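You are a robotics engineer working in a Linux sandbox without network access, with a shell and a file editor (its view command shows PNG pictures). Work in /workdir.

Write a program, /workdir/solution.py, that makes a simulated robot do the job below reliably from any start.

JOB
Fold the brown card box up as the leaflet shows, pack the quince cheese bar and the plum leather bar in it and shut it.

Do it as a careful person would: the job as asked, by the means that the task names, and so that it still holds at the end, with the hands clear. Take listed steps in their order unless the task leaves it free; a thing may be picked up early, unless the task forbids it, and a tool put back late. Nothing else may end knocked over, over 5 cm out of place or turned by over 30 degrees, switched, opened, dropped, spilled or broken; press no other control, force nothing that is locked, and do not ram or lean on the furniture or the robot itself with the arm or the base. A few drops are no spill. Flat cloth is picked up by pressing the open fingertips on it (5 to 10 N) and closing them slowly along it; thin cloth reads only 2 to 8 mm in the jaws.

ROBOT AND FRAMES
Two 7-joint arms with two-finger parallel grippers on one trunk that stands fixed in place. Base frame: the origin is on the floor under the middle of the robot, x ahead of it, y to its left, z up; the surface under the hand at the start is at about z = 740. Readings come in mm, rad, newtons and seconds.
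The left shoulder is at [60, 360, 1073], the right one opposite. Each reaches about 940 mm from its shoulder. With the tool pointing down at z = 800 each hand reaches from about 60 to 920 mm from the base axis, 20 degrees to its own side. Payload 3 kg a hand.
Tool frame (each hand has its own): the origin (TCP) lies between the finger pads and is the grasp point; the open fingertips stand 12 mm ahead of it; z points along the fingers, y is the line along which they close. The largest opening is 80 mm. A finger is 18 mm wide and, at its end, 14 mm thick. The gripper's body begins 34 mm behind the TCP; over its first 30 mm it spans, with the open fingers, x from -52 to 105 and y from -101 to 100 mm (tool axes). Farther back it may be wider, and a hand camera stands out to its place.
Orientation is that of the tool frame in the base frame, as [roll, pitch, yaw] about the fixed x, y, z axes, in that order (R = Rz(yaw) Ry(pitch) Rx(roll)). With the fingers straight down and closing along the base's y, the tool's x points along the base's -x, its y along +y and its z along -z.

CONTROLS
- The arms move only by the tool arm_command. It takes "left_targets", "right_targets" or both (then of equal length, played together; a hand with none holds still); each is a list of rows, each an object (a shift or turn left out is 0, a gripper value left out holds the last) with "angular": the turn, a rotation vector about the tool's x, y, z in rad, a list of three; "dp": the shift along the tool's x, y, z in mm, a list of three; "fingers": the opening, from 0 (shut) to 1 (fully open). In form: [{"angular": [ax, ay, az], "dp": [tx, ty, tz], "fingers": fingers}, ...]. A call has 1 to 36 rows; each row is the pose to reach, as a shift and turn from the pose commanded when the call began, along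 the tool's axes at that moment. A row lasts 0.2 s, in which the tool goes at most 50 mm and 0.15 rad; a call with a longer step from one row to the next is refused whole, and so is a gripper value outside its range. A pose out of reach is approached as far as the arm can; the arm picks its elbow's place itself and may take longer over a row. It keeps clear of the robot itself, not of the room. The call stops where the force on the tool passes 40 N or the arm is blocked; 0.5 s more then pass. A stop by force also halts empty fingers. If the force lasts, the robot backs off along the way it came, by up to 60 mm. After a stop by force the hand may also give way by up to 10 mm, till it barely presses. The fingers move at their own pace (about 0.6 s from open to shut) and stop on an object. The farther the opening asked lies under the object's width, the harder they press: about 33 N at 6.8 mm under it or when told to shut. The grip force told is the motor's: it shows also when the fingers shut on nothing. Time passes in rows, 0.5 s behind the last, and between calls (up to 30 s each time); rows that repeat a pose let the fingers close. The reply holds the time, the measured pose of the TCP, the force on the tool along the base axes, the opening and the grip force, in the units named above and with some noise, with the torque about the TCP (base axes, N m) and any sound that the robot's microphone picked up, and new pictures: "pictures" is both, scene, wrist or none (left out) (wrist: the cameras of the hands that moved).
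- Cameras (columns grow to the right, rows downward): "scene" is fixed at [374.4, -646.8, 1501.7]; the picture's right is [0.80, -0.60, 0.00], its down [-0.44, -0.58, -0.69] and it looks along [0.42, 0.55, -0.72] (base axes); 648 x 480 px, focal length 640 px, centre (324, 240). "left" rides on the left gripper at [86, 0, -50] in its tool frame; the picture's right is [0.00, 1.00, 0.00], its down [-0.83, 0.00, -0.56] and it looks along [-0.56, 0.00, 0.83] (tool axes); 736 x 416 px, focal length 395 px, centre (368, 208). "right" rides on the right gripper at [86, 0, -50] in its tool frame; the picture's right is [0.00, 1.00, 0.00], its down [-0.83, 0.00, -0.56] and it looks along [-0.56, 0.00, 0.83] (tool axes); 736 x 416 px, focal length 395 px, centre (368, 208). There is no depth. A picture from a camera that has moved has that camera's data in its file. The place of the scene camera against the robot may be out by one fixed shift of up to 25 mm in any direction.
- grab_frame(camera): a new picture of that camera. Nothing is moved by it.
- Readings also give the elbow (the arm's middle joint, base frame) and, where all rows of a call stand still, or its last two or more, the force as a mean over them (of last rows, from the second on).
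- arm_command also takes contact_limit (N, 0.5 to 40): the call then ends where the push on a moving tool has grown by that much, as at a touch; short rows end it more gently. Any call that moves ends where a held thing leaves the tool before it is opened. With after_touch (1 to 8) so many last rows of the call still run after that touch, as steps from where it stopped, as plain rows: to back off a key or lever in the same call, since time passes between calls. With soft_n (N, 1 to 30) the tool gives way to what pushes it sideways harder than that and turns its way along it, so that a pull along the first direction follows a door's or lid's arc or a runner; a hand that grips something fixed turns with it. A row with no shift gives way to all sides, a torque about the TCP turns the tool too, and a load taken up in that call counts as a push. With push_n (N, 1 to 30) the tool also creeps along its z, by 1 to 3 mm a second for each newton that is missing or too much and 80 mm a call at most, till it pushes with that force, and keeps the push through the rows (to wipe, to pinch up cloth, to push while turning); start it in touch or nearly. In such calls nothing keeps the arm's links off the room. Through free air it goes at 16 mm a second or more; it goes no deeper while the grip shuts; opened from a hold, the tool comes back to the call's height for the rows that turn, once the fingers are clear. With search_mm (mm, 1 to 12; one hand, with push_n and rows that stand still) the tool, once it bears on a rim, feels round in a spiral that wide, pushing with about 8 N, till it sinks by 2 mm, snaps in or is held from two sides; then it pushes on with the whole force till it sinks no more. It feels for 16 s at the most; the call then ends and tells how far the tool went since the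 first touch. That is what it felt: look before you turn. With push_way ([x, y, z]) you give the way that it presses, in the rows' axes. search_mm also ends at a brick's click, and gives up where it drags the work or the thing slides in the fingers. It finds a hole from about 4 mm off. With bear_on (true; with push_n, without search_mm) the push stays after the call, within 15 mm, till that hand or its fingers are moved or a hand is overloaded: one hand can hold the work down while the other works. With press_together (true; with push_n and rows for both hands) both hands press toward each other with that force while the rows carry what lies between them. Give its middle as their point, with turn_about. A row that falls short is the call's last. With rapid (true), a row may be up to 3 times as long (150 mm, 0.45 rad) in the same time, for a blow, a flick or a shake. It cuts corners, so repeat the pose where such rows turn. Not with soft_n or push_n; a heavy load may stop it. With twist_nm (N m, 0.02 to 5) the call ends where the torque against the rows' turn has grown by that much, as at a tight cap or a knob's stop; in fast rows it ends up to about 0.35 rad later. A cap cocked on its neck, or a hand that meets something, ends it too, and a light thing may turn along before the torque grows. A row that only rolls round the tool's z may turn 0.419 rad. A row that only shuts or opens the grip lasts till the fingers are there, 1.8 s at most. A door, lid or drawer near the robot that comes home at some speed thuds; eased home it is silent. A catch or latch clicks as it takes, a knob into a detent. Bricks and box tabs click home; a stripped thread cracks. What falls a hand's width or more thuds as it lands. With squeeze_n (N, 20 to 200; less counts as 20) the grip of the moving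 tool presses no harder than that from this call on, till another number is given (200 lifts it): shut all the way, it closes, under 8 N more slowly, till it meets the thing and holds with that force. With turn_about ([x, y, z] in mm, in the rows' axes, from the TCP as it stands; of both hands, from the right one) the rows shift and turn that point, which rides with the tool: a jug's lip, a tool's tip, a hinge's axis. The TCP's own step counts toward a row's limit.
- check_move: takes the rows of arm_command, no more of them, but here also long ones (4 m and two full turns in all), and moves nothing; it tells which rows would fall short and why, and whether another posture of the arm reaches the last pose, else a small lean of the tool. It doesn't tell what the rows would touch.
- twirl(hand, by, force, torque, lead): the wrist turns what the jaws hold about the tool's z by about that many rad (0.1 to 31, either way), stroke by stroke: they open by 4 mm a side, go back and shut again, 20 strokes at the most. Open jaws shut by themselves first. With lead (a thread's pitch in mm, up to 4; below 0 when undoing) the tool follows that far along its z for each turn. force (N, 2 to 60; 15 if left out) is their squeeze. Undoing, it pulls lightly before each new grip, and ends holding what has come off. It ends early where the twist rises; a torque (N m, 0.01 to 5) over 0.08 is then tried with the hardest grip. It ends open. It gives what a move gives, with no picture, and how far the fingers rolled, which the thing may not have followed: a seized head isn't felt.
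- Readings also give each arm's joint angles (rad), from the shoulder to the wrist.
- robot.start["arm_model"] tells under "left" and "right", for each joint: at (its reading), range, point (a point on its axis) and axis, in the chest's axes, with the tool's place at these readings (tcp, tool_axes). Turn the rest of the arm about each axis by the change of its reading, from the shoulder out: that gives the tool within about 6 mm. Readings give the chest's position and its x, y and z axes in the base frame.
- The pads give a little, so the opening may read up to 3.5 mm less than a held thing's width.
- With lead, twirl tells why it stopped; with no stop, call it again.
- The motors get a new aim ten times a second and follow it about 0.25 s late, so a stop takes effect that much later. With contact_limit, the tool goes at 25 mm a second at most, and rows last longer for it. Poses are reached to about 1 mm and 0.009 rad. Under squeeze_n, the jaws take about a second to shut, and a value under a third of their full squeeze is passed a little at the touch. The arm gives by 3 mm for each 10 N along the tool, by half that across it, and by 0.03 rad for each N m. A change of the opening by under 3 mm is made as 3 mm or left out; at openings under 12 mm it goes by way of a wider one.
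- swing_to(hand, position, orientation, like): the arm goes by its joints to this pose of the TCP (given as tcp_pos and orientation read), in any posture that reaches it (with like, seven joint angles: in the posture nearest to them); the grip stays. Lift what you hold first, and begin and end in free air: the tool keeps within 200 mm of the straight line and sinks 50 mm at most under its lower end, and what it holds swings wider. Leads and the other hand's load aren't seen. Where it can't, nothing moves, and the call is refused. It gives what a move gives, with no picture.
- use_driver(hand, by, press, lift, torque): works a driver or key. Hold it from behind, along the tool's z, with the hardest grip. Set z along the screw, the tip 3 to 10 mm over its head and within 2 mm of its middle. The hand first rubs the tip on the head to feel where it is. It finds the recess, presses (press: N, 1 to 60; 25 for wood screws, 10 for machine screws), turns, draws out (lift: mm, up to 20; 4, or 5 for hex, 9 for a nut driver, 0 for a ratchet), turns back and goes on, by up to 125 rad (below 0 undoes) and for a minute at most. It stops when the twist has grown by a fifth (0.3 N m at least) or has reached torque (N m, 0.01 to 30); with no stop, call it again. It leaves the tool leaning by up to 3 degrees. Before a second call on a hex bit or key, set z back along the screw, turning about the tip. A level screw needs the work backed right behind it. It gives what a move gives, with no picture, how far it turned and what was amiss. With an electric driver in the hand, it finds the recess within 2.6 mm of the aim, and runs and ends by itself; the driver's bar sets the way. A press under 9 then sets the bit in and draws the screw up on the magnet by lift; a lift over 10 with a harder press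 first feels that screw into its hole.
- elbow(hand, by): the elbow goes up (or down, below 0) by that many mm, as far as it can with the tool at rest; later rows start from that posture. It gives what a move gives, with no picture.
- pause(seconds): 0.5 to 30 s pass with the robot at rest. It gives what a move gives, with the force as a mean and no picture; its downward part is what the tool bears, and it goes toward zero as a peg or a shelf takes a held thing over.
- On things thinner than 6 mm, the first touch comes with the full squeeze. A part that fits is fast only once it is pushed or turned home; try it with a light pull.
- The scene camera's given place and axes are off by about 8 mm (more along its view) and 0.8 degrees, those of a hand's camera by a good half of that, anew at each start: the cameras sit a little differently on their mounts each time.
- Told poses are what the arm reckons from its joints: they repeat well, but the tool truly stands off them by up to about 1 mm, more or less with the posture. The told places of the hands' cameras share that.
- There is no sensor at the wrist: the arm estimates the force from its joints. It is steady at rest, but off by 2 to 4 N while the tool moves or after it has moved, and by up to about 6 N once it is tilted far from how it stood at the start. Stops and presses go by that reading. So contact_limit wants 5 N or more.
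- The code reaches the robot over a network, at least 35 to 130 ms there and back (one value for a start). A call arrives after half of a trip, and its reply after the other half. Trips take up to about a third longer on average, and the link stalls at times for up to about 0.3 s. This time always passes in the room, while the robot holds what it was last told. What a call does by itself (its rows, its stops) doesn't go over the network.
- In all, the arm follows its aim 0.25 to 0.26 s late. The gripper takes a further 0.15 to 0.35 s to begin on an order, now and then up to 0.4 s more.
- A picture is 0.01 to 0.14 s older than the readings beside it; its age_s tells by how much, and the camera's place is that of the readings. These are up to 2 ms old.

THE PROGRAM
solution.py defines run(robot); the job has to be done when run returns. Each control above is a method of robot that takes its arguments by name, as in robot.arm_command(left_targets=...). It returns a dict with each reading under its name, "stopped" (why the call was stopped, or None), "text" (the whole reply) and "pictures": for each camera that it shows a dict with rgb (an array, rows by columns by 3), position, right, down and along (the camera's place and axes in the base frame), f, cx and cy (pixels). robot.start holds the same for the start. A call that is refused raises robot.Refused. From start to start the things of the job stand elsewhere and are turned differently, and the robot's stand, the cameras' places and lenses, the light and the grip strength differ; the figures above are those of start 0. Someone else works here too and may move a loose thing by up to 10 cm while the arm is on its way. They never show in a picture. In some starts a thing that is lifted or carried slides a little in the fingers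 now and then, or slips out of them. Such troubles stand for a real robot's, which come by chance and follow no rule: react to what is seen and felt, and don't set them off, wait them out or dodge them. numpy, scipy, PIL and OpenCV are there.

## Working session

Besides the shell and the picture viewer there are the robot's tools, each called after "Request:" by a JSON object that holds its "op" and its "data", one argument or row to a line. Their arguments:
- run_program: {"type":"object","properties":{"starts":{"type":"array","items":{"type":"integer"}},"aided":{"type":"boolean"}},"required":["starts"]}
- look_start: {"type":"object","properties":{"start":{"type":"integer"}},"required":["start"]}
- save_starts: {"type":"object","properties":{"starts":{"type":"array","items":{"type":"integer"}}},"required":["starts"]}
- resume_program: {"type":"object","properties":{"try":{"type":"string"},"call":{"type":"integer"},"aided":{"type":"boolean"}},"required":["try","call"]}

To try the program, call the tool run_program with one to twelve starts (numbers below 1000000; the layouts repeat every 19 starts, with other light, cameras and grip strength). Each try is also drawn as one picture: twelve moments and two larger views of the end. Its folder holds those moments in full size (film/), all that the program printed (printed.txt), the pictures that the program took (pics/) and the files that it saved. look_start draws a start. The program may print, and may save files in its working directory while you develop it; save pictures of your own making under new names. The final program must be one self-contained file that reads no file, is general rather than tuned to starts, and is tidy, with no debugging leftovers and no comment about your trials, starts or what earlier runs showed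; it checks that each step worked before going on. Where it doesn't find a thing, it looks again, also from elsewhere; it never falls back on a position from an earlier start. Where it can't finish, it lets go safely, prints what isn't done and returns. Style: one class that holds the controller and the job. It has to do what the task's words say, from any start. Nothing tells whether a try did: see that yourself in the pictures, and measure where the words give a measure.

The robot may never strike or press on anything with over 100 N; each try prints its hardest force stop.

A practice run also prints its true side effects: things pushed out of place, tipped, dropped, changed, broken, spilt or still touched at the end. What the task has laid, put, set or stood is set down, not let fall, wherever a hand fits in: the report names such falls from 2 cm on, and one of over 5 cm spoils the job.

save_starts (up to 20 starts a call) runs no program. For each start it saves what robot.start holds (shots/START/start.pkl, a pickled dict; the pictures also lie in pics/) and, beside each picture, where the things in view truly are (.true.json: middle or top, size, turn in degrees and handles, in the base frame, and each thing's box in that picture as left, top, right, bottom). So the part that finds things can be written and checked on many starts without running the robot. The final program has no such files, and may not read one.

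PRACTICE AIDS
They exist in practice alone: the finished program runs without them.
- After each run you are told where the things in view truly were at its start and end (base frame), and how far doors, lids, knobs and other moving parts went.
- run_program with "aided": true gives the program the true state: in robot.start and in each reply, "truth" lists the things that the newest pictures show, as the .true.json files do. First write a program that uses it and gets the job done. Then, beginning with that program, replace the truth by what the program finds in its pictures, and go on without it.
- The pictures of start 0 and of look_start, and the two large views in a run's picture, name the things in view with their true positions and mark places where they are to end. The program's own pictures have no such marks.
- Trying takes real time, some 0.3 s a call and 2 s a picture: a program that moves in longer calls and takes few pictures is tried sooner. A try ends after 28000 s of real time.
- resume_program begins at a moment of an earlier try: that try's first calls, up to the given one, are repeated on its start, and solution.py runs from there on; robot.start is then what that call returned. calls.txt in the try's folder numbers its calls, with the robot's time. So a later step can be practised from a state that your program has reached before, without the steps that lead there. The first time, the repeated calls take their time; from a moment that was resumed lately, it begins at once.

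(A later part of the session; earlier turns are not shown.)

Request:
{"op": "run_program", "data": {
  "starts": [2100,2101,2102,2103,2104,2105,2106,2107,2108,2109,2110,2111]
}}

```text
start 2100: the program ran to its end; ended at 897 s after 412 calls; force stops 0; side effects: none; picture: runs/057_start2100/film.png
truly, at the start (base frame, mm): brown card box middle [691.0, -227.0, 741.0], turned -158.0 degrees; quince cheese bar middle [692.0, 91.0, 750.0], turned -135.0 degrees; brown card box inside top [692.0, -229.0, 743.0], turned -158.0 degrees; plum leather bar middle [870.0, 74.0, 750.0], turned 106.0 degrees; brown card box right side middle [584.0, -270.0, 741.0], turned to 0.0 degrees (shut 90.0, open 0.0); brown card box right front ear middle [542.0, -166.0, 741.0], turned to -0.0 degrees (shut 90.0, open 0.0); brown card box right back ear middle [625.0, -372.0, 741.0], turned to 0.0 degrees (shut 90.0, open 0.0); brown card box inner wall middle [630.0, -74.0, 741.0], turned to 0.0 degrees (shut 90.0, open 0.0); brown card box left front ear middle [757.0, -80.0, 741.0], turned to -0.0 degrees (shut 90.0, open 0.0); brown card box wall top middle [640.0, -99.0, 741.0], turned to -0.0 degrees (shut 90.0, open 0.0); brown card box front wall middle [650.0, -124.0, 741.0], turned to -0.0 degrees (shut 90.0, open 0.0); brown card box back wall middle [732.0, -330.0, 741.0], turned to -0.0 degrees (shut 90.0, open 0.0); brown card box right lid wing middle [674.0, -470.0, 741.0], turned to 0.0 degrees (shut 90.0, open 0.0)
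truly, at the end (base frame, mm): brown card box inside top [610.0, 200.0, 743.0], turned -178.0 degrees; brown card box wall top middle [608.0, 285.0, 790.0], turned to 81.8 degrees (shut 90.0, open 0.0); brown card box front wall middle [608.0, 289.0, 766.0], turned to 89.5 degrees (shut 90.0, open 0.0); brown card box inner wall middle [608.0, 282.0, 767.0], turned to 97.3 degrees (shut 90.0, open 0.0); brown card box lid flap middle [608.0, 277.0, 767.0], turned to 86.1 degrees (shut 90.0, open 0.0); brown card box lid middle [611.0, 195.0, 788.0], turned to 93.6 degrees (shut 90.0, open 0.0); brown card box right lid wing middle [524.0, 195.0, 769.0], turned to 93.0 degrees (shut 90.0, open 0.0); brown card box right side middle [519.0, 199.0, 766.0], turned to 89.4 degrees (shut 90.0, open 0.0); brown card box left lid wing middle [697.0, 200.0, 769.0], turned to 92.3 degrees (shut 90.0, open 0.0); brown card box left side middle [702.0, 204.0, 766.0], turned to 89.4 degrees (shut 90.0, open 0.0); brown card box back wall middle [613.0, 114.0, 766.0], turned to 87.4 degrees (shut 90.0, open 0.0); leaflet middle [1004.0, -303.0, 873.0], turned -73.0 degrees
truly, parts that move: brown card box right side turns from 90 (shut) to 0 (open) degrees: 0 at the start, 0 to 152.6 on the way, 89.4 at the end; brown card box right front ear turns from 90 (shut) to 0 (open) degrees: -0 at the start, -51.5 to 147.1 on the way, 89.6 at the end; brown card box right back ear turns from 90 (shut) to 0 (open) degrees: 0 at the start, -51.4 to 146.9 on the way, 89.5 at the end; brown card box inner wall turns from 90 (shut) to 0 (open) degrees: 0 at the start, 0 to 110.6 on the way, 97.3 at the end; brown card box left front ear turns from 90 (shut) to 0 (open) degrees: -0 at the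 start, -49.2 to 146.8 on the way, 89.6 at the end; brown card box wall top turns from 90 (shut) to 0 (open) degrees: -0 at the start, -0.1 to 98.1 on the way, 81.8 at the end; brown card box front wall turns from 90 (shut) to 0 (open) degrees: -0 at the start, -1 to 90.7 on the way, 89.5 at the end; brown card box back wall turns from 90 (shut) to 0 (open) degrees: -0 at the start, -0.3 to 90.5 on the way, 87.4 at the end
Moving the plum leather bar: the left hand was stopped: stopped in row 6 (left hand): the held thing left the tool; the commanded pose is now the measured one
The box is folded, packed and shut.

start 2101: the program ran to its end; ended at 852 s after 402 calls; force stops 2, the hardest at 40 N; side effects: none; picture: runs/057_start2101/film.png
truly, at the start (base frame, mm): brown card box middle [674.0, -275.0, 741.0], turned -173.0 degrees; quince cheese bar middle [681.0, 17.0, 750.0], turned -25.0 degrees; brown card box inside top [674.0, -277.0, 743.0], turned -173.0 degrees; plum leather bar middle [819.0, 15.0, 750.0], turned 47.0 degrees; brown card box right back ear middle [573.0, -398.0, 741.0], turned to 0.0 degrees (shut 90.0, open 0.0); brown card box right side middle [559.0, -289.0, 741.0], turned to 0.0 degrees (shut 90.0, open 0.0); brown card box back wall middle [687.0, -385.0, 741.0], turned to -0.0 degrees (shut 90.0, open 0.0); brown card box right lid wing middle [595.0, -506.0, 741.0], turned to 0.0 degrees (shut 90.0, open 0.0); brown card box lid middle [700.0, -490.0, 741.0], turned to 0.0 degrees (shut 90.0, open 0.0); brown card box inner wall middle [654.0, -111.0, 741.0], turned to 0.0 degrees (shut 90.0, open 0.0); brown card box right front ear middle [546.0, -177.0, 741.0], turned to -0.0 degrees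 (shut 90.0, open 0.0); brown card box wall top middle [657.0, -138.0, 741.0], turned to -0.0 degrees (shut 90.0, open 0.0); brown card box front wall middle [661.0, -165.0, 741.0], turned to -0.0 degrees (shut 90.0, open 0.0); brown card box left back ear middle [802.0, -371.0, 741.0], turned to 0.0 degrees (shut 90.0, open 0.0); brown card box left side middle [789.0, -261.0, 741.0], turned to 0.0 degrees (shut 90.0, open 0.0); brown card box lid flap middle [712.0, -590.0, 741.0], turned to 0.0 degrees (shut 90.0, open 0.0)
truly, at the end (base frame, mm): brown card box inside top [613.0, 203.0, 743.0], turned -180.0 degrees; brown card box wall top middle [612.0, 288.0, 790.0], turned to 80.1 degrees (shut 90.0, open 0.0); brown card box front wall middle [612.0, 291.0, 766.0], turned to 89.5 degrees (shut 90.0, open 0.0); brown card box inner wall middle [612.0, 284.0, 767.0], turned to 98.9 degrees (shut 90.0, open 0.0); brown card box lid flap middle [612.0, 280.0, 768.0], turned to 86.8 degrees (shut 90.0, open 0.0); brown card box lid middle [613.0, 198.0, 789.0], turned to 92.9 degrees (shut 90.0, open 0.0); brown card box right lid wing middle [527.0, 200.0, 770.0], turned to 93.4 degrees (shut 90.0, open 0.0); brown card box right side middle [521.0, 204.0, 766.0], turned to 89.3 degrees (shut 90.0, open 0.0); brown card box left lid wing middle [699.0, 201.0, 770.0], turned to 92.7 degrees (shut 90.0, open 0.0); brown card box left side middle [704.0, 205.0, 766.0], turned to 89.4 degrees (shut 90.0, open 0.0); brown card box back wall middle [613.0, 117.0, 766.0], turned to 87.6 degrees (shut 90.0, open 0.0)
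truly, parts that move: brown card box right back ear turns from 90 (shut) to 0 (open) degrees: 0 at the start, -29.8 to 146.8 on the way, 89.4 at the end; brown card box right side turns from 90 (shut) to 0 (open) degrees: 0 at the start, 0 to 148.7 on the way, 89.3 at the end; brown card box back wall turns from 90 (shut) to 0 (open) degrees: -0 at the start, -0.6 to 90.5 on the way, 87.6 at the end; brown card box right lid wing turns from 90 (shut) to 0 (open) degrees: 0 at the start, 0 to 157.8 on the way, 93.4 at the end; brown card box lid turns from 90 (shut) to 0 (open) degrees: 0 at the start, -2.3 to 92.9 on the way, 92.9 at the end; brown card box inner wall turns from 90 (shut) to 0 (open) degrees: 0 at the start, 0 to 110.2 on the way, 98.9 at the end; brown card box right front ear turns from 90 (shut) to 0 (open) degrees: -0 at the start, -29.3 to 147.3 on the way, 89.6 at the end; brown card box wall top turns from 90 (shut) to 0 (open) degrees: -0 at the start, -0.1 to 98.1 on the way, 80.1 at the end
While a side is not bent: the right hand was stopped: stopped in row 18 (right hand): the force on the tool passed its limit at 40 N (the readings are from after the stop); the commanded pose is now the measured one
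The box is folded, packed and shut.

start 2102: the program ran to its end; ended at 862 s after 391 calls; force stops 6, the hardest at 47 N; side effects: none; picture: runs/057_start2102/film.png
truly, at the start (base frame, mm): brown card box middle [701.0, -136.0, 741.0], turned 177.0 degrees; quince cheese bar middle [732.0, 117.0, 750.0], turned -113.0 degrees; brown card box inside top [701.0, -138.0, 743.0], turned 177.0 degrees; plum leather bar middle [885.0, 94.0, 750.0], turned 111.0 degrees; brown card box right back ear middle [581.0, -240.0, 741.0], turned to 0.0 degrees (shut 90.0, open 0.0); brown card box right lid wing middle [585.0, -350.0, 741.0], turned to 0.0 degrees (shut 90.0, open 0.0); brown card box right side middle [586.0, -130.0, 741.0], turned to 0.0 degrees (shut 90.0, open 0.0); brown card box inner wall middle [709.0, 29.0, 741.0], turned to 0.0 degrees (shut 90.0, open 0.0); brown card box wall top middle [708.0, 2.0, 741.0], turned to -0.0 degrees (shut 90.0, open 0.0); brown card box right front ear middle [591.0, -18.0, 741.0], turned to -0.0 degrees (shut 90.0, open 0.0); brown card box back wall middle [696.0, -246.0, 741.0], turned to -0.0 degrees (shut 90.0, open 0.0); brown card box front wall middle [707.0, -25.0, 741.0], turned to -0.0 degrees (shut 90.0, open 0.0); brown card box lid middle [691.0, -352.0, 741.0], turned to 0.0 degrees (shut 90.0, open 0.0); brown card box left front ear middle [822.0, -29.0, 741.0], turned to -0.0 degrees (shut 90.0, open 0.0); brown card box lid flap middle [686.0, -453.0, 741.0], turned to 0.0 degrees (shut 90.0, open 0.0)
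truly, at the end (base frame, mm): brown card box middle [613.0, 98.0, 741.0], turned 178.0 degrees; quince cheese bar middle [577.0, 95.0, 753.0], turned -92.0 degrees; brown card box inside top [613.0, 96.0, 743.0], turned 178.0 degrees; plum leather bar middle [784.0, 325.0, 750.0], turned 90.0 degrees; brown card box lid flap middle [605.0, -212.0, 769.0], turned to 47.0 degrees (shut 90.0, open 0.0); brown card box wall top middle [616.0, 182.0, 789.0], turned to 93.9 degrees (shut 90.0, open 0.0); brown card box front wall middle [616.0, 185.0, 766.0], turned to 89.4 degrees (shut 90.0, open 0.0); brown card box inner wall middle [616.0, 178.0, 765.0], turned to 85.2 degrees (shut 90.0, open 0.0); brown card box left lid wing middle [694.0, -122.0, 768.0], turned to 92.6 degrees (shut 90.0, open 0.0); brown card box right lid wing middle [521.0, -118.0, 768.0], turned to 92.3 degrees (shut 90.0, open 0.0); brown card box lid middle [608.0, -118.0, 749.0], turned to -1.5 degrees (shut 90.0, open 0.0); brown card box right side middle [522.0, 101.0, 766.0], turned to 89.8 degrees (shut 90.0, open 0.0); brown card box left side middle [705.0, 96.0, 766.0], turned to 90.3 degrees (shut 90.0, open 0.0)
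truly, parts that move: brown card box right back ear turns from 90 (shut) to 0 (open) degrees: 0 at the start, -26.3 to 147.2 on the way, 83.3 at the end; brown card box right lid wing turns from 90 (shut) to 0 (open) degrees: 0 at the start, 0 to 155.5 on the way, 92.3 at the end; brown card box right side turns from 90 (shut) to 0 (open) degrees: 0 at the start, 0 to 145.7 on the way, 89.8 at the end; brown card box inner wall turns from 90 (shut) to 0 (open) degrees: 0 at the start, 0 to 111.2 on the way, 85.2 at the end; brown card box wall top turns from 90 (shut) to 0 (open) degrees: -0 at the start, -0.1 to 98 on the way, 93.9 at the end; brown card box right front ear turns from 90 (shut) to 0 (open) degrees: -0 at the start, -26.3 to 147 on the way, 89.6 at the end; brown card box back wall turns from 90 (shut) to 0 (open) degrees: -0 at the start, -0.2 to 89.4 on the way, 4.4 at the end; brown card box front wall turns from 90 (shut) to 0 (open) degrees: -0 at the start, -0.9 to 90.7 on the way, 89.4 at the end
Moving the quince cheese bar: the left hand was stopped: stopped in row 15 (left hand): the force on the tool passed its limit at 40 N (the readings are from after the stop); the commanded pose is now the measured one
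Moving the quince cheese bar: the left hand was stopped: stopped in row 14 (left hand): the force on the tool passed its limit at 40 N (the readings are from after the stop); the commanded pose is now the measured one
Moving the quince cheese bar: the left hand was stopped: stopped in row 14 (left hand): the force on the tool passed its limit at 40 N (the readings are from after the stop); the commanded pose is now the measured one
Moving the quince cheese bar: the left hand was stopped: stopped in row 14 (left hand): the force on the tool passed its limit at 40 N (the readings are from after the stop); the commanded pose is now the measured one
Moving the quince cheese bar: the left hand was stopped: stopped in row 14 (left hand): the force on the tool passed its limit at 40 N (the readings are from after the stop); the commanded pose is now the measured one
Moving the quince cheese bar: the left hand was stopped: stopped in row 14 (left hand): the force on the tool passed its limit at 47 N (the readings are from after the stop); the commanded pose is now the measured one
Given up: the quince cheese bar is not in its place. Not done: packing and shutting

start 2103: the program ran to its end; ended at 855 s after 385 calls; force stops 0; side effects: none; picture: runs/057_start2103/film.png
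truly, at the start (base frame, mm): brown card box middle [701.0, -147.0, 741.0], turned -174.0 degrees; quince cheese bar middle [667.0, 112.0, 750.0], turned 122.0 degrees; brown card box inside top [701.0, -149.0, 743.0], turned -174.0 degrees; plum leather bar middle [899.0, 167.0, 750.0], turned -5.0 degrees; brown card box right back ear middle [599.0, -270.0, 741.0], turned to 0.0 degrees (shut 90.0, open 0.0); brown card box right side middle [586.0, -160.0, 741.0], turned to 0.0 degrees (shut 90.0, open 0.0); brown card box right lid wing middle [621.0, -377.0, 741.0], turned to 0.0 degrees (shut 90.0, open 0.0); brown card box back wall middle [713.0, -258.0, 741.0], turned to -0.0 degrees (shut 90.0, open 0.0); brown card box right front ear middle [574.0, -49.0, 741.0], turned to -0.0 degrees (shut 90.0, open 0.0); brown card box lid middle [725.0, -362.0, 741.0], turned to 0.0 degrees (shut 90.0, open 0.0); brown card box front wall middle [689.0, -37.0, 741.0], turned to -0.0 degrees (shut 90.0, open 0.0); brown card box lid flap middle [736.0, -463.0, 741.0], turned to 0.0 degrees (shut 90.0, open 0.0); brown card box wall top middle [686.0, -10.0, 741.0], turned to -0.0 degrees (shut 90.0, open 0.0); brown card box left back ear middle [828.0, -244.0, 741.0], turned to 0.0 degrees (shut 90.0, open 0.0); brown card box inner wall middle [683.0, 17.0, 741.0], turned to 0.0 degrees (shut 90.0, open 0.0); brown card box left lid wing middle [830.0, -354.0, 741.0], turned to 0.0 degrees (shut 90.0, open 0.0)
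truly, at the end (base frame, mm): brown card box wall top middle [659.0, 279.0, 790.0], turned to 80.6 degrees (shut 90.0, open 0.0); brown card box front wall middle [659.0, 283.0, 766.0], turned to 89.5 degrees (shut 90.0, open 0.0); brown card box inner wall middle [659.0, 276.0, 767.0], turned to 98.4 degrees (shut 90.0, open 0.0); brown card box lid flap middle [659.0, 271.0, 767.0], turned to 86.3 degrees (shut 90.0, open 0.0); brown card box lid middle [659.0, 189.0, 788.0], turned to 93.4 degrees (shut 90.0, open 0.0); brown card box right lid wing middle [572.0, 192.0, 769.0], turned to 91.9 degrees (shut 90.0, open 0.0); brown card box right side middle [567.0, 196.0, 766.0], turned to 89.4 degrees (shut 90.0, open 0.0); brown card box left side middle [750.0, 196.0, 766.0], turned to 89.5 degrees (shut 90.0, open 0.0); brown card box back wall middle [659.0, 108.0, 766.0], turned to 87.5 degrees (shut 90.0, open 0.0)
truly, parts that move: brown card box right back ear turns from 90 (shut) to 0 (open) degrees: 0 at the start, -27.4 to 146.9 on the way, 89.4 at the end; brown card box right side turns from 90 (shut) to 0 (open) degrees: 0 at the start, 0 to 146 on the way, 89.4 at the end; brown card box right lid wing turns from 90 (shut) to 0 (open) degrees: 0 at the start, 0 to 154.9 on the way, 91.9 at the end; brown card box back wall turns from 90 (shut) to 0 (open) degrees: -0 at the start, -1.1 to 90.5 on the way, 87.5 at the end; brown card box right front ear turns from 90 (shut) to 0 (open) degrees: -0 at the start, -27.4 to 146.4 on the way, 89.6 at the end; brown card box lid turns from 90 (shut) to 0 (open) degrees: 0 at the start, -2.3 to 93.4 on the way, 93.4 at the end; brown card box front wall turns from 90 (shut) to 0 (open) degrees: -0 at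 the start, -0.2 to 90.7 on the way, 89.5 at the end; brown card box lid flap turns from 90 (shut) to 0 (open) degrees: 0 at the start, 0 to 108.8 on the way, 86.3 at the end
The box is folded, packed and shut.

start 2104: the program ran to its end; ended at 871 s after 416 calls; force stops 0; side effects: none; picture: runs/057_start2104/film.png
truly, at the start (base frame, mm): brown card box middle [729.0, -227.0, 741.0], turned -179.0 degrees; quince cheese bar middle [818.0, 205.0, 750.0], turned -9.0 degrees; brown card box inside top [729.0, -229.0, 743.0], turned -179.0 degrees; plum leather bar middle [890.0, 91.0, 750.0], turned -19.0 degrees; brown card box right back ear middle [615.0, -339.0, 741.0], turned to 0.0 degrees (shut 90.0, open 0.0); brown card box right side middle [613.0, -229.0, 741.0], turned to 0.0 degrees (shut 90.0, open 0.0); brown card box inner wall middle [726.0, -62.0, 741.0], turned to 0.0 degrees (shut 90.0, open 0.0); brown card box right lid wing middle [626.0, -448.0, 741.0], turned to 0.0 degrees (shut 90.0, open 0.0); brown card box right front ear middle [612.0, -116.0, 741.0], turned to -0.0 degrees (shut 90.0, open 0.0); brown card box wall top middle [727.0, -89.0, 741.0], turned to -0.0 degrees (shut 90.0, open 0.0); brown card box front wall middle [727.0, -116.0, 741.0], turned to -0.0 degrees (shut 90.0, open 0.0); brown card box back wall middle [730.0, -338.0, 741.0], turned to -0.0 degrees (shut 90.0, open 0.0)
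truly, at the end (base frame, mm): brown card box wall top middle [619.0, 279.0, 790.0], turned to 80.0 degrees (shut 90.0, open 0.0); brown card box front wall middle [619.0, 282.0, 766.0], turned to 89.5 degrees (shut 90.0, open 0.0); brown card box inner wall middle [619.0, 275.0, 767.0], turned to 99.1 degrees (shut 90.0, open 0.0); brown card box lid flap middle [619.0, 270.0, 768.0], turned to 86.6 degrees (shut 90.0, open 0.0); brown card box lid middle [618.0, 188.0, 789.0], turned to 93.1 degrees (shut 90.0, open 0.0); brown card box right lid wing middle [532.0, 192.0, 770.0], turned to 91.7 degrees (shut 90.0, open 0.0); brown card box right side middle [527.0, 196.0, 766.0], turned to 89.3 degrees (shut 90.0, open 0.0); brown card box left lid wing middle [704.0, 190.0, 770.0], turned to 93.2 degrees (shut 90.0, open 0.0); brown card box left side middle [710.0, 194.0, 766.0], turned to 89.5 degrees (shut 90.0, open 0.0); brown card box back wall middle [618.0, 108.0, 766.0], turned to 87.4 degrees (shut 90.0, open 0.0)
truly, parts that move: brown card box right back ear turns from 90 (shut) to 0 (open) degrees: 0 at the start, -26.1 to 147.1 on the way, 89.6 at the end; brown card box right side turns from 90 (shut) to 0 (open) degrees: 0 at the start, 0 to 145.5 on the way, 89.3 at the end; brown card box inner wall turns from 90 (shut) to 0 (open) degrees: 0 at the start, 0 to 110.8 on the way, 99.1 at the end; brown card box right lid wing turns from 90 (shut) to 0 (open) degrees: 0 at the start, 0 to 155.2 on the way, 91.7 at the end; brown card box right front ear turns from 90 (shut) to 0 (open) degrees: -0 at the start, -26.1 to 147.3 on the way, 89.6 at the end; brown card box wall top turns from 90 (shut) to 0 (open) degrees: -0 at the start, -0.1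 to 97.8 on the way, 80 at the end; brown card box front wall turns from 90 (shut) to 0 (open) degrees: -0 at the start, -0.9 to 90.7 on the way, 89.5 at the end; brown card box back wall turns from 90 (shut) to 0 (open) degrees: -0 at the start, -0.9 to 90.5 on the way, 87.4 at the end
The box is folded, packed and shut.

start 2105: the program ran to its end; ended at 863 s after 382 calls; force stops 0; side effects: none; picture: runs/057_start2105/film.png
truly, at the start (base frame, mm): brown card box middle [716.0, -325.0, 741.0], turned 177.0 degrees; quince cheese bar middle [699.0, 141.0, 750.0], turned -130.0 degrees; brown card box inside top [716.0, -327.0, 743.0], turned 177.0 degrees; plum leather bar middle [646.0, -64.0, 750.0], turned 0.0 degrees; brown card box right back ear middle [595.0, -429.0, 741.0], turned to 0.0 degrees (shut 90.0, open 0.0); brown card box right side middle [601.0, -319.0, 741.0], turned to 0.0 degrees (shut 90.0, open 0.0); brown card box right lid wing middle [599.0, -538.0, 741.0], turned to 0.0 degrees (shut 90.0, open 0.0); brown card box back wall middle [710.0, -436.0, 741.0], turned to -0.0 degrees (shut 90.0, open 0.0); brown card box right front ear middle [607.0, -206.0, 741.0], turned to -0.0 degrees (shut 90.0, open 0.0); brown card box inner wall middle [725.0, -160.0, 741.0], turned to 0.0 degrees (shut 90.0, open 0.0); brown card box lid middle [705.0, -541.0, 741.0], turned to 0.0 degrees (shut 90.0, open 0.0); brown card box wall top middle [724.0, -187.0, 741.0], turned to -0.0 degrees (shut 90.0, open 0.0)
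truly, at the end (base frame, mm): brown card box wall top middle [616.0, 287.0, 790.0], turned to 80.3 degrees (shut 90.0, open 0.0); brown card box front wall middle [616.0, 290.0, 766.0], turned to 89.5 degrees (shut 90.0, open 0.0); brown card box inner wall middle [616.0, 283.0, 767.0], turned to 98.7 degrees (shut 90.0, open 0.0); brown card box lid flap middle [616.0, 279.0, 768.0], turned to 87.7 degrees (shut 90.0, open 0.0); brown card box lid middle [616.0, 197.0, 789.0], turned to 92.2 degrees (shut 90.0, open 0.0); brown card box right lid wing middle [529.0, 200.0, 770.0], turned to 91.1 degrees (shut 90.0, open 0.0); brown card box right side middle [524.0, 203.0, 766.0], turned to 89.2 degrees (shut 90.0, open 0.0); brown card box left side middle [708.0, 204.0, 766.0], turned to 89.7 degrees (shut 90.0, open 0.0); brown card box back wall middle [616.0, 116.0, 766.0], turned to 88.4 degrees (shut 90.0, open 0.0); leaflet middle [1008.0, -380.0, 873.0], turned -77.0 degrees
truly, parts that move: brown card box right back ear turns from 90 (shut) to 0 (open) degrees: 0 at the start, -30.5 to 146.6 on the way, 89.5 at the end; brown card box right side turns from 90 (shut) to 0 (open) degrees: 0 at the start, 0 to 148.8 on the way, 89.2 at the end; brown card box right lid wing turns from 90 (shut) to 0 (open) degrees: 0 at the start, 0 to 153.4 on the way, 91.1 at the end; brown card box back wall turns from 90 (shut) to 0 (open) degrees: -0 at the start, -0.6 to 90.5 on the way, 88.4 at the end; brown card box right front ear turns from 90 (shut) to 0 (open) degrees: -0 at the start, -29.9 to 147.1 on the way, 89.6 at the end; brown card box inner wall turns from 90 (shut) to 0 (open) degrees: 0 at the start, 0 to 110.2 on the way, 98.7 at the end; brown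 card box lid turns from 90 (shut) to 0 (open) degrees: 0 at the start, -1.9 to 92.2 on the way, 92.2 at the end; brown card box wall top turns from 90 (shut) to 0 (open) degrees: -0 at the start, -0.1 to 98 on the way, 80.3 at the end
The box is folded, packed and shut.

start 2106: the program ran to its end; ended at 855 s after 395 calls; force stops 0; side effects: none; picture: runs/057_start2106/film.png
truly, at the start (base frame, mm): brown card box middle [715.0, -208.0, 741.0], turned 172.0 degrees; quince cheese bar middle [609.0, 120.0, 750.0], turned 79.0 degrees; brown card box inside top [715.0, -210.0, 743.0], turned 172.0 degrees; plum leather bar middle [769.0, 155.0, 750.0], turned 141.0 degrees; brown card box right back ear middle [585.0, -301.0, 741.0], turned to 0.0 degrees (shut 90.0, open 0.0); brown card box right side middle [601.0, -191.0, 741.0], turned to 0.0 degrees (shut 90.0, open 0.0); brown card box back wall middle [699.0, -318.0, 741.0], turned to -0.0 degrees (shut 90.0, open 0.0); brown card box right lid wing middle [579.0, -410.0, 741.0], turned to 0.0 degrees (shut 90.0, open 0.0); brown card box lid middle [684.0, -422.0, 741.0], turned to 0.0 degrees (shut 90.0, open 0.0); brown card box right front ear middle [617.0, -80.0, 741.0], turned to -0.0 degrees (shut 90.0, open 0.0); brown card box left back ear middle [813.0, -334.0, 741.0], turned to 0.0 degrees (shut 90.0, open 0.0); brown card box front wall middle [731.0, -99.0, 741.0], turned to -0.0 degrees (shut 90.0, open 0.0); brown card box lid flap middle [669.0, -522.0, 741.0], turned to 0.0 degrees (shut 90.0, open 0.0); brown card box left lid wing middle [788.0, -441.0, 741.0], turned to 0.0 degrees (shut 90.0, open 0.0); brown card box left side middle [830.0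, -225.0, 741.0], turned to 0.0 degrees (shut 90.0, open 0.0); brown card box wall top middle [735.0, -71.0, 741.0], turned to -0.0 degrees (shut 90.0, open 0.0)
truly, at the end (base frame, mm): brown card box wall top middle [614.0, 281.0, 790.0], turned to 80.2 degrees (shut 90.0, open 0.0); brown card box front wall middle [614.0, 285.0, 766.0], turned to 89.5 degrees (shut 90.0, open 0.0); brown card box inner wall middle [614.0, 278.0, 767.0], turned to 98.8 degrees (shut 90.0, open 0.0); brown card box lid flap middle [614.0, 273.0, 767.0], turned to 86.2 degrees (shut 90.0, open 0.0); brown card box lid middle [615.0, 191.0, 788.0], turned to 93.5 degrees (shut 90.0, open 0.0); brown card box right lid wing middle [528.0, 193.0, 769.0], turned to 92.4 degrees (shut 90.0, open 0.0); brown card box right side middle [523.0, 197.0, 766.0], turned to 89.4 degrees (shut 90.0, open 0.0); brown card box left side middle [706.0, 199.0, 766.0], turned to 89.4 degrees (shut 90.0, open 0.0); brown card box back wall middle [615.0, 110.0, 766.0], turned to 87.4 degrees (shut 90.0, open 0.0)
truly, parts that move: brown card box right back ear turns from 90 (shut) to 0 (open) degrees: 0 at the start, -33.2 to 146.7 on the way, 89.4 at the end; brown card box right side turns from 90 (shut) to 0 (open) degrees: 0 at the start, 0 to 149.5 on the way, 89.4 at the end; brown card box back wall turns from 90 (shut) to 0 (open) degrees: -0 at the start, -0.8 to 90.5 on the way, 87.4 at the end; brown card box right lid wing turns from 90 (shut) to 0 (open) degrees: 0 at the start, 0 to 155.8 on the way, 92.4 at the end; brown card box lid turns from 90 (shut) to 0 (open) degrees: 0 at the start, -1.7 to 93.5 on the way, 93.5 at the end; brown card box right front ear turns from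 90 (shut) to 0 (open) degrees: -0 at the start, -32.7 to 147 on the way, 89.6 at the end; brown card box left back ear turns from 90 (shut) to 0 (open) degrees: 0 at the start, -28.1 to 147 on the way, 89.4 at the end; brown card box front wall turns from 90 (shut) to 0 (open) degrees: -0 at the start, -2.1 to 90.7 on the way, 89.5 at the end
Moving the plum leather bar: the left hand was stopped: stopped in row 6 (left hand): the held thing left the tool; the commanded pose is now the measured one
The box is folded, packed and shut.

start 2107: the program ran to its end; ended at 790 s after 369 calls; force stops 0; side effects: none; picture: runs/057_start2107/film.png
truly, at the start (base frame, mm): brown card box middle [696.0, -177.0, 741.0], turned 179.0 degrees; quince cheese bar middle [634.0, 200.0, 750.0], turned 52.0 degrees; brown card box inside top [696.0, -179.0, 743.0], turned 179.0 degrees; plum leather bar middle [783.0, 111.0, 750.0], turned 42.0 degrees; brown card box right back ear middle [578.0, -285.0, 741.0], turned to 0.0 degrees (shut 90.0, open 0.0); brown card box right side middle [580.0, -175.0, 741.0], turned to 0.0 degrees (shut 90.0, open 0.0); brown card box right lid wing middle [586.0, -394.0, 741.0], turned to 0.0 degrees (shut 90.0, open 0.0); brown card box back wall middle [694.0, -288.0, 741.0], turned to -0.0 degrees (shut 90.0, open 0.0); brown card box right front ear middle [583.0, -62.0, 741.0], turned to -0.0 degrees (shut 90.0, open 0.0); brown card box lid middle [692.0, -393.0, 741.0], turned to 0.0 degrees (shut 90.0, open 0.0); brown card box inner wall middle [699.0, -12.0, 741.0], turned to 0.0 degrees (shut 90.0, open 0.0); brown card box wall top middle [699.0, -39.0, 741.0], turned to -0.0 degrees (shut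 90.0, open 0.0); brown card box lid flap middle [690.0, -494.0, 741.0], turned to 0.0 degrees (shut 90.0, open 0.0); brown card box front wall middle [698.0, -66.0, 741.0], turned to -0.0 degrees (shut 90.0, open 0.0)
truly, at the end (base frame, mm): brown card box wall top middle [661.0, 284.0, 790.0], turned to 82.6 degrees (shut 90.0, open 0.0); brown card box front wall middle [661.0, 287.0, 766.0], turned to 89.4 degrees (shut 90.0, open 0.0); brown card box inner wall middle [661.0, 280.0, 767.0], turned to 96.5 degrees (shut 90.0, open 0.0); brown card box lid flap middle [661.0, 276.0, 768.0], turned to 86.8 degrees (shut 90.0, open 0.0); brown card box lid middle [662.0, 193.0, 789.0], turned to 92.9 degrees (shut 90.0, open 0.0); brown card box right lid wing middle [577.0, 195.0, 770.0], turned to 93.5 degrees (shut 90.0, open 0.0); brown card box right side middle [571.0, 198.0, 766.0], turned to 89.3 degrees (shut 90.0, open 0.0); brown card box left side middle [754.0, 202.0, 766.0], turned to 89.3 degrees (shut 90.0, open 0.0); brown card box back wall middle [664.0, 113.0, 766.0], turned to 87.8 degrees (shut 90.0, open 0.0)
truly, parts that move: brown card box right back ear turns from 90 (shut) to 0 (open) degrees: 0 at the start, -25.1 to 147.5 on the way, 89.4 at the end; brown card box right side turns from 90 (shut) to 0 (open) degrees: 0 at the start, 0 to 145.2 on the way, 89.3 at the end; brown card box right lid wing turns from 90 (shut) to 0 (open) degrees: 0 at the start, 0 to 157.6 on the way, 93.5 at the end; brown card box back wall turns from 90 (shut) to 0 (open) degrees: -0 at the start, -0.8 to 90.5 on the way, 87.8 at the end; brown card box right front ear turns from 90 (shut) to 0 (open) degrees: -0 at the start, -25.1 to 147 on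 the way, 89.6 at the end; brown card box lid turns from 90 (shut) to 0 (open) degrees: 0 at the start, -2.3 to 92.9 on the way, 92.9 at the end; brown card box inner wall turns from 90 (shut) to 0 (open) degrees: 0 at the start, 0 to 109.7 on the way, 96.5 at the end; brown card box wall top turns from 90 (shut) to 0 (open) degrees: -0 at the start, -0.1 to 96.7 on the way, 82.6 at the end
The box is folded, packed and shut.

start 2108: the program ran to its end; ended at 837 s after 385 calls; force stops 0; side effects: none; picture: runs/057_start2108/film.png
truly, at the start (base frame, mm): brown card box middle [664.0, -222.0, 741.0], turned 171.0 degrees; quince cheese bar middle [731.0, 35.0, 750.0], turned 176.0 degrees; brown card box inside top [663.0, -223.0, 743.0], turned 171.0 degrees; plum leather bar middle [650.0, 201.0, 750.0], turned 143.0 degrees; brown card box right back ear middle [532.0, -313.0, 741.0], turned to 0.0 degrees (shut 90.0, open 0.0); brown card box right side middle [549.0, -204.0, 741.0], turned to 0.0 degrees (shut 90.0, open 0.0); brown card box right front ear middle [567.0, -93.0, 741.0], turned to -0.0 degrees (shut 90.0, open 0.0); brown card box right lid wing middle [525.0, -422.0, 741.0], turned to 0.0 degrees (shut 90.0, open 0.0); brown card box back wall middle [646.0, -331.0, 741.0], turned to -0.0 degrees (shut 90.0, open 0.0); brown card box lid middle [630.0, -435.0, 741.0], turned to -0.0 degrees (shut 90.0, open 0.0); brown card box front wall middle [681.0, -112.0, 741.0], turned to -0.0 degrees (shut 90.0, open 0.0); brown card box wall top middle [685.0, -85.0, 741.0], turned to -0.0 degrees (shut 90.0, open 0.0); brown card box inner wall middle [689.0, -59.0, 741.0], turned to 0.0 degrees (shut 90.0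, open 0.0); brown card box left back ear middle [761.0, -348.0, 741.0], turned to 0.0 degrees (shut 90.0, open 0.0); brown card box left side middle [778.0, -240.0, 741.0], turned to 0.0 degrees (shut 90.0, open 0.0)
truly, at the end (base frame, mm): brown card box wall top middle [612.0, 283.0, 790.0], turned to 81.0 degrees (shut 90.0, open 0.0); brown card box front wall middle [612.0, 286.0, 766.0], turned to 89.5 degrees (shut 90.0, open 0.0); brown card box inner wall middle [612.0, 279.0, 767.0], turned to 98.0 degrees (shut 90.0, open 0.0); brown card box lid flap middle [612.0, 275.0, 768.0], turned to 86.4 degrees (shut 90.0, open 0.0); brown card box lid middle [612.0, 192.0, 788.0], turned to 93.3 degrees (shut 90.0, open 0.0); brown card box right lid wing middle [526.0, 195.0, 770.0], turned to 92.4 degrees (shut 90.0, open 0.0); brown card box right side middle [520.0, 199.0, 766.0], turned to 89.3 degrees (shut 90.0, open 0.0); brown card box left side middle [704.0, 200.0, 766.0], turned to 89.4 degrees (shut 90.0, open 0.0); brown card box back wall middle [612.0, 112.0, 766.0], turned to 87.4 degrees (shut 90.0, open 0.0)
truly, parts that move: brown card box right back ear turns from 90 (shut) to 0 (open) degrees: 0 at the start, -27.8 to 147.2 on the way, 89.6 at the end; brown card box right side turns from 90 (shut) to 0 (open) degrees: 0 at the start, 0 to 148 on the way, 89.3 at the end; brown card box right front ear turns from 90 (shut) to 0 (open) degrees: -0 at the start, -27.8 to 147.3 on the way, 89.6 at the end; brown card box right lid wing turns from 90 (shut) to 0 (open) degrees: 0 at the start, 0 to 156.3 on the way, 92.4 at the end; brown card box back wall turns from 90 (shut) to 0 (open) degrees: -0 at the start, -0.3 to 90.5 on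 the way, 87.4 at the end; brown card box lid turns from 90 (shut) to 0 (open) degrees: -0 at the start, -2.3 to 93.3 on the way, 93.3 at the end; brown card box front wall turns from 90 (shut) to 0 (open) degrees: -0 at the start, -0.2 to 90.8 on the way, 89.5 at the end; brown card box wall top turns from 90 (shut) to 0 (open) degrees: -0 at the start, -0.1 to 98.1 on the way, 81 at the end
Moving the plum leather bar: the plum leather bar is not in the fingers
The box is folded, packed and shut.

start 2109: the program ran to its end; ended at 828 s after 382 calls; force stops 0; side effects: none; picture: runs/057_start2109/film.png
truly, at the start (base frame, mm): brown card box middle [685.0, -94.0, 741.0], turned -155.0 degrees; quince cheese bar middle [622.0, 224.0, 750.0], turned 64.0 degrees; brown card box inside top [686.0, -96.0, 743.0], turned -155.0 degrees; plum leather bar middle [845.0, 185.0, 750.0], turned 88.0 degrees; brown card box right side middle [581.0, -143.0, 741.0], turned to 0.0 degrees (shut 90.0, open 0.0); brown card box right front ear middle [533.0, -42.0, 741.0], turned to -0.0 degrees (shut 90.0, open 0.0); brown card box right back ear middle [628.0, -243.0, 741.0], turned to 0.0 degrees (shut 90.0, open 0.0); brown card box inner wall middle [615.0, 55.0, 741.0], turned to 0.0 degrees (shut 90.0, open 0.0); brown card box front wall middle [638.0, 6.0, 741.0], turned to -0.0 degrees (shut 90.0, open 0.0); brown card box back wall middle [732.0, -194.0, 741.0], turned to -0.0 degrees (shut 90.0, open 0.0); brown card box wall top middle [626.0, 31.0, 741.0], turned to -0.0 degrees (shut 90.0, open 0.0); brown card box right lid wing middle [683.0, -338.0, 741.0], turned to 0.0 degrees (shut 90.0, open 0.0); brown card box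 left front ear middle [742.0, 57.0, 741.0], turned to -0.0 degrees (shut 90.0, open 0.0); brown card box lid middle [777.0, -290.0, 741.0], turned to 0.0 degrees (shut 90.0, open 0.0); brown card box left side middle [790.0, -45.0, 741.0], turned to 0.0 degrees (shut 90.0, open 0.0)
truly, at the end (base frame, mm): brown card box wall top middle [606.0, 294.0, 790.0], turned to 84.2 degrees (shut 90.0, open 0.0); brown card box front wall middle [606.0, 297.0, 766.0], turned to 89.4 degrees (shut 90.0, open 0.0); brown card box inner wall middle [606.0, 290.0, 767.0], turned to 94.9 degrees (shut 90.0, open 0.0); brown card box lid flap middle [607.0, 285.0, 767.0], turned to 86.3 degrees (shut 90.0, open 0.0); brown card box lid middle [610.0, 203.0, 788.0], turned to 93.4 degrees (shut 90.0, open 0.0); brown card box right lid wing middle [523.0, 203.0, 770.0], turned to 92.5 degrees (shut 90.0, open 0.0); brown card box left lid wing middle [696.0, 209.0, 770.0], turned to 92.3 degrees (shut 90.0, open 0.0); brown card box right side middle [518.0, 207.0, 766.0], turned to 89.3 degrees (shut 90.0, open 0.0); brown card box left side middle [701.0, 214.0, 766.0], turned to 89.3 degrees (shut 90.0, open 0.0); brown card box back wall middle [613.0, 123.0, 766.0], turned to 87.4 degrees (shut 90.0, open 0.0)
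truly, parts that move: brown card box right side turns from 90 (shut) to 0 (open) degrees: 0 at the start, 0 to 148.1 on the way, 89.3 at the end; brown card box right front ear turns from 90 (shut) to 0 (open) degrees: -0 at the start, -34.1 to 146.1 on the way, 89.6 at the end; brown card box right back ear turns from 90 (shut) to 0 (open) degrees: 0 at the start, -34 to 147.5 on the way, 89.5 at the end; brown card box inner wall turns from 90 (shut) to 0 (open) degrees: 0 at the start, 0 to 109.6 on the way, 94.9 at the end; brown card box front wall turns from 90 (shut) to 0 (open) degrees: -0 at the start, -1.3 to 90.9 on the way, 89.4 at the end; brown card box back wall turns from 90 (shut) to 0 (open) degrees: -0 at the start, -0.7 to 90.5 on the way, 87.4 at the end; brown card box wall top turns from 90 (shut) to 0 (open) degrees: -0 at the start, -0 to 96.6 on the way, 84.2 at the end; brown card box right lid wing turns from 90 (shut) to 0 (open) degrees: 0 at the start, 0 to 156.1 on the way, 92.5 at the end
The box is folded, packed and shut.

start 2110: the program ran to its end; ended at 828 s after 368 calls; force stops 0; side effects: none; picture: runs/057_start2110/film.png
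truly, at the start (base frame, mm): brown card box middle [676.0, -277.0, 741.0], turned 160.0 degrees; quince cheese bar middle [605.0, 43.0, 750.0], turned -126.0 degrees; brown card box inside top [676.0, -278.0, 743.0], turned 160.0 degrees; plum leather bar middle [833.0, 47.0, 750.0], turned 43.0 degrees; brown card box right back ear middle [531.0, -342.0, 741.0], turned to 0.0 degrees (shut 90.0, open 0.0); brown card box right side middle [567.0, -238.0, 741.0], turned to 0.0 degrees (shut 90.0, open 0.0); brown card box right lid wing middle [503.0, -448.0, 741.0], turned to 0.0 degrees (shut 90.0, open 0.0); brown card box right front ear middle [605.0, -132.0, 741.0], turned to -0.0 degrees (shut 90.0, open 0.0); brown card box back wall middle [639.0, -381.0, 741.0], turned to -0.0 degrees (shut 90.0, open 0.0); brown card box lid middle [604.0, -480.0, 741.0], turned to 0.0 degrees (shut 90.0, open 0.0); brown card box front wall middle [714.0, -172.0, 741.0], turned to -0.0 degrees (shut 90.0, open 0.0); brown card box wall top middle [723.0, -147.0, 741.0], turned to -0.0 degrees (shut 90.0, open 0.0); brown card box inner wall middle [732.0, -121.0, 741.0], turned to 0.0 degrees (shut 90.0, open 0.0); brown card box lid flap middle [570.0, -576.0, 741.0], turned to 0.0 degrees (shut 90.0, open 0.0); brown card box left back ear middle [748.0, -419.0, 741.0], turned to 0.0 degrees (shut 90.0, open 0.0); brown card box left side middle [785.0, -316.0, 741.0], turned to 0.0 degrees (shut 90.0, open 0.0)
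truly, at the end (base frame, mm): brown card box wall top middle [614.0, 286.0, 790.0], turned to 83.1 degrees (shut 90.0, open 0.0); brown card box front wall middle [614.0, 289.0, 766.0], turned to 89.4 degrees (shut 90.0, open 0.0); brown card box inner wall middle [614.0, 282.0, 767.0], turned to 96.0 degrees (shut 90.0, open 0.0); brown card box lid flap middle [614.0, 278.0, 768.0], turned to 86.5 degrees (shut 90.0, open 0.0); brown card box lid middle [615.0, 195.0, 789.0], turned to 93.1 degrees (shut 90.0, open 0.0); brown card box right lid wing middle [528.0, 198.0, 770.0], turned to 91.4 degrees (shut 90.0, open 0.0); brown card box right side middle [523.0, 202.0, 766.0], turned to 89.3 degrees (shut 90.0, open 0.0); brown card box left side middle [707.0, 203.0, 766.0], turned to 89.3 degrees (shut 90.0, open 0.0); brown card box back wall middle [616.0, 115.0, 766.0], turned to 87.4 degrees (shut 90.0, open 0.0)
truly, parts that move: brown card box right back ear turns from 90 (shut) to 0 (open) degrees: 0 at the start, -27.3 to 146.9 on the way, 89.4 at the end; brown card box right side turns from 90 (shut) to 0 (open) degrees: 0 at the start, 0 to 145.9 on the way, 89.3 at the end; brown card box right lid wing turns from 90 (shut) to 0 (open) degrees: 0 at the start, 0 to 153.8 on the way, 91.4 at the end; brown card box right front ear turns from 90 (shut) to 0 (open) degrees: -0 at the start, -27.3 to 146.4 on the way, 89.6 at the end; brown card box back wall turns from 90 (shut) to 0 (open) degrees: -0 at the start, -1.4 to 90.5 on the way, 87.4 at the end; brown card box lid turns from 90 (shut) to 0 (open) degrees: 0 at the start, -2.3 to 93.1 on the way, 93.1 at the end; brown card box front wall turns from 90 (shut) to 0 (open) degrees: -0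 at the start, -1 to 90.7 on the way, 89.4 at the end; brown card box wall top turns from 90 (shut) to 0 (open) degrees: -0 at the start, -0.1 to 98 on the way, 83.1 at the end
The box is folded, packed and shut.

start 2111: the program ran to its end; ended at 875 s after 400 calls; force stops 0; side effects: none; picture: runs/057_start2111/film.png
truly, at the start (base frame, mm): brown card box middle [647.0, -337.0, 741.0], turned 177.0 degrees; quince cheese bar middle [622.0, -62.0, 750.0], turned 83.0 degrees; brown card box inside top [647.0, -339.0, 743.0], turned 177.0 degrees; plum leather bar middle [744.0, -57.0, 750.0], turned 173.0 degrees; brown card box right side middle [532.0, -331.0, 741.0], turned to -0.0 degrees (shut 90.0, open 0.0); brown card box right back ear middle [526.0, -441.0, 741.0], turned to 0.0 degrees (shut 90.0, open 0.0); brown card box back wall middle [641.0, -448.0, 741.0], turned to -0.0 degrees (shut 90.0, open 0.0); brown card box right front ear middle [538.0, -219.0, 741.0], turned to -0.0 degrees (shut 90.0, open 0.0); brown card box right lid wing middle [530.0, -551.0, 741.0], turned to 0.0 degrees (shut 90.0, open 0.0); brown card box front wall middle [653.0, -227.0, 741.0], turned to -0.0 degrees (shut 90.0, open 0.0); brown card box wall top middle [655.0, -199.0, 741.0], turned to -0.0 degrees (shut 90.0, open 0.0); brown card box lid middle [636.0, -553.0, 741.0], turned to 0.0 degrees (shut 90.0, open 0.0); brown card box inner wall middle [656.0, -173.0, 741.0], turned to 0.0 degrees (shut 90.0, open 0.0); brown card box left side middle [763.0, -344.0, 741.0], turned to 0.0 degrees (shut 90.0, open 0.0); brown card box left back ear middle [757.0, -454.0, 741.0], turned to 0.0 degrees (shut 90.0, open 0.0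); brown card box left front ear middle [769.0, -231.0, 741.0], turned to -0.0 degrees (shut 90.0, open 0.0)
truly, at the end (base frame, mm): brown card box wall top middle [616.0, 286.0, 790.0], turned to 79.2 degrees (shut 90.0, open 0.0); brown card box front wall middle [616.0, 289.0, 766.0], turned to 89.5 degrees (shut 90.0, open 0.0); brown card box inner wall middle [616.0, 282.0, 767.0], turned to 99.8 degrees (shut 90.0, open 0.0); brown card box lid flap middle [616.0, 278.0, 768.0], turned to 88.1 degrees (shut 90.0, open 0.0); brown card box lid middle [616.0, 197.0, 789.0], turned to 91.9 degrees (shut 90.0, open 0.0); brown card box right lid wing middle [530.0, 200.0, 770.0], turned to 92.4 degrees (shut 90.0, open 0.0); brown card box right side middle [524.0, 203.0, 766.0], turned to 89.2 degrees (shut 90.0, open 0.0); brown card box left side middle [708.0, 203.0, 766.0], turned to 89.5 degrees (shut 90.0, open 0.0); brown card box back wall middle [616.0, 116.0, 766.0], turned to 88.7 degrees (shut 90.0, open 0.0)
truly, parts that move: brown card box right side turns from 90 (shut) to 0 (open) degrees: -0 at the start, -0 to 146.6 on the way, 89.2 at the end; brown card box right back ear turns from 90 (shut) to 0 (open) degrees: 0 at the start, -27.9 to 146.8 on the way, 89.5 at the end; brown card box back wall turns from 90 (shut) to 0 (open) degrees: -0 at the start, -0.5 to 90.5 on the way, 88.7 at the end; brown card box right front ear turns from 90 (shut) to 0 (open) degrees: -0 at the start, -27.9 to 146.8 on the way, 89.6 at the end; brown card box right lid wing turns from 90 (shut) to 0 (open) degrees: 0 at the start, 0 to 155.6 on the way, 92.4 at the end; brown card box front wall turns from 90 (shut) to 0 (open) degrees: -0 at the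 start, -1.8 to 90.7 on the way, 89.5 at the end; brown card box wall top turns from 90 (shut) to 0 (open) degrees: -0 at the start, -0.1 to 98.1 on the way, 79.2 at the end; brown card box lid turns from 90 (shut) to 0 (open) degrees: 0 at the start, -2.3 to 91.9 on the way, 91.9 at the end
The box is folded, packed and shut.
```

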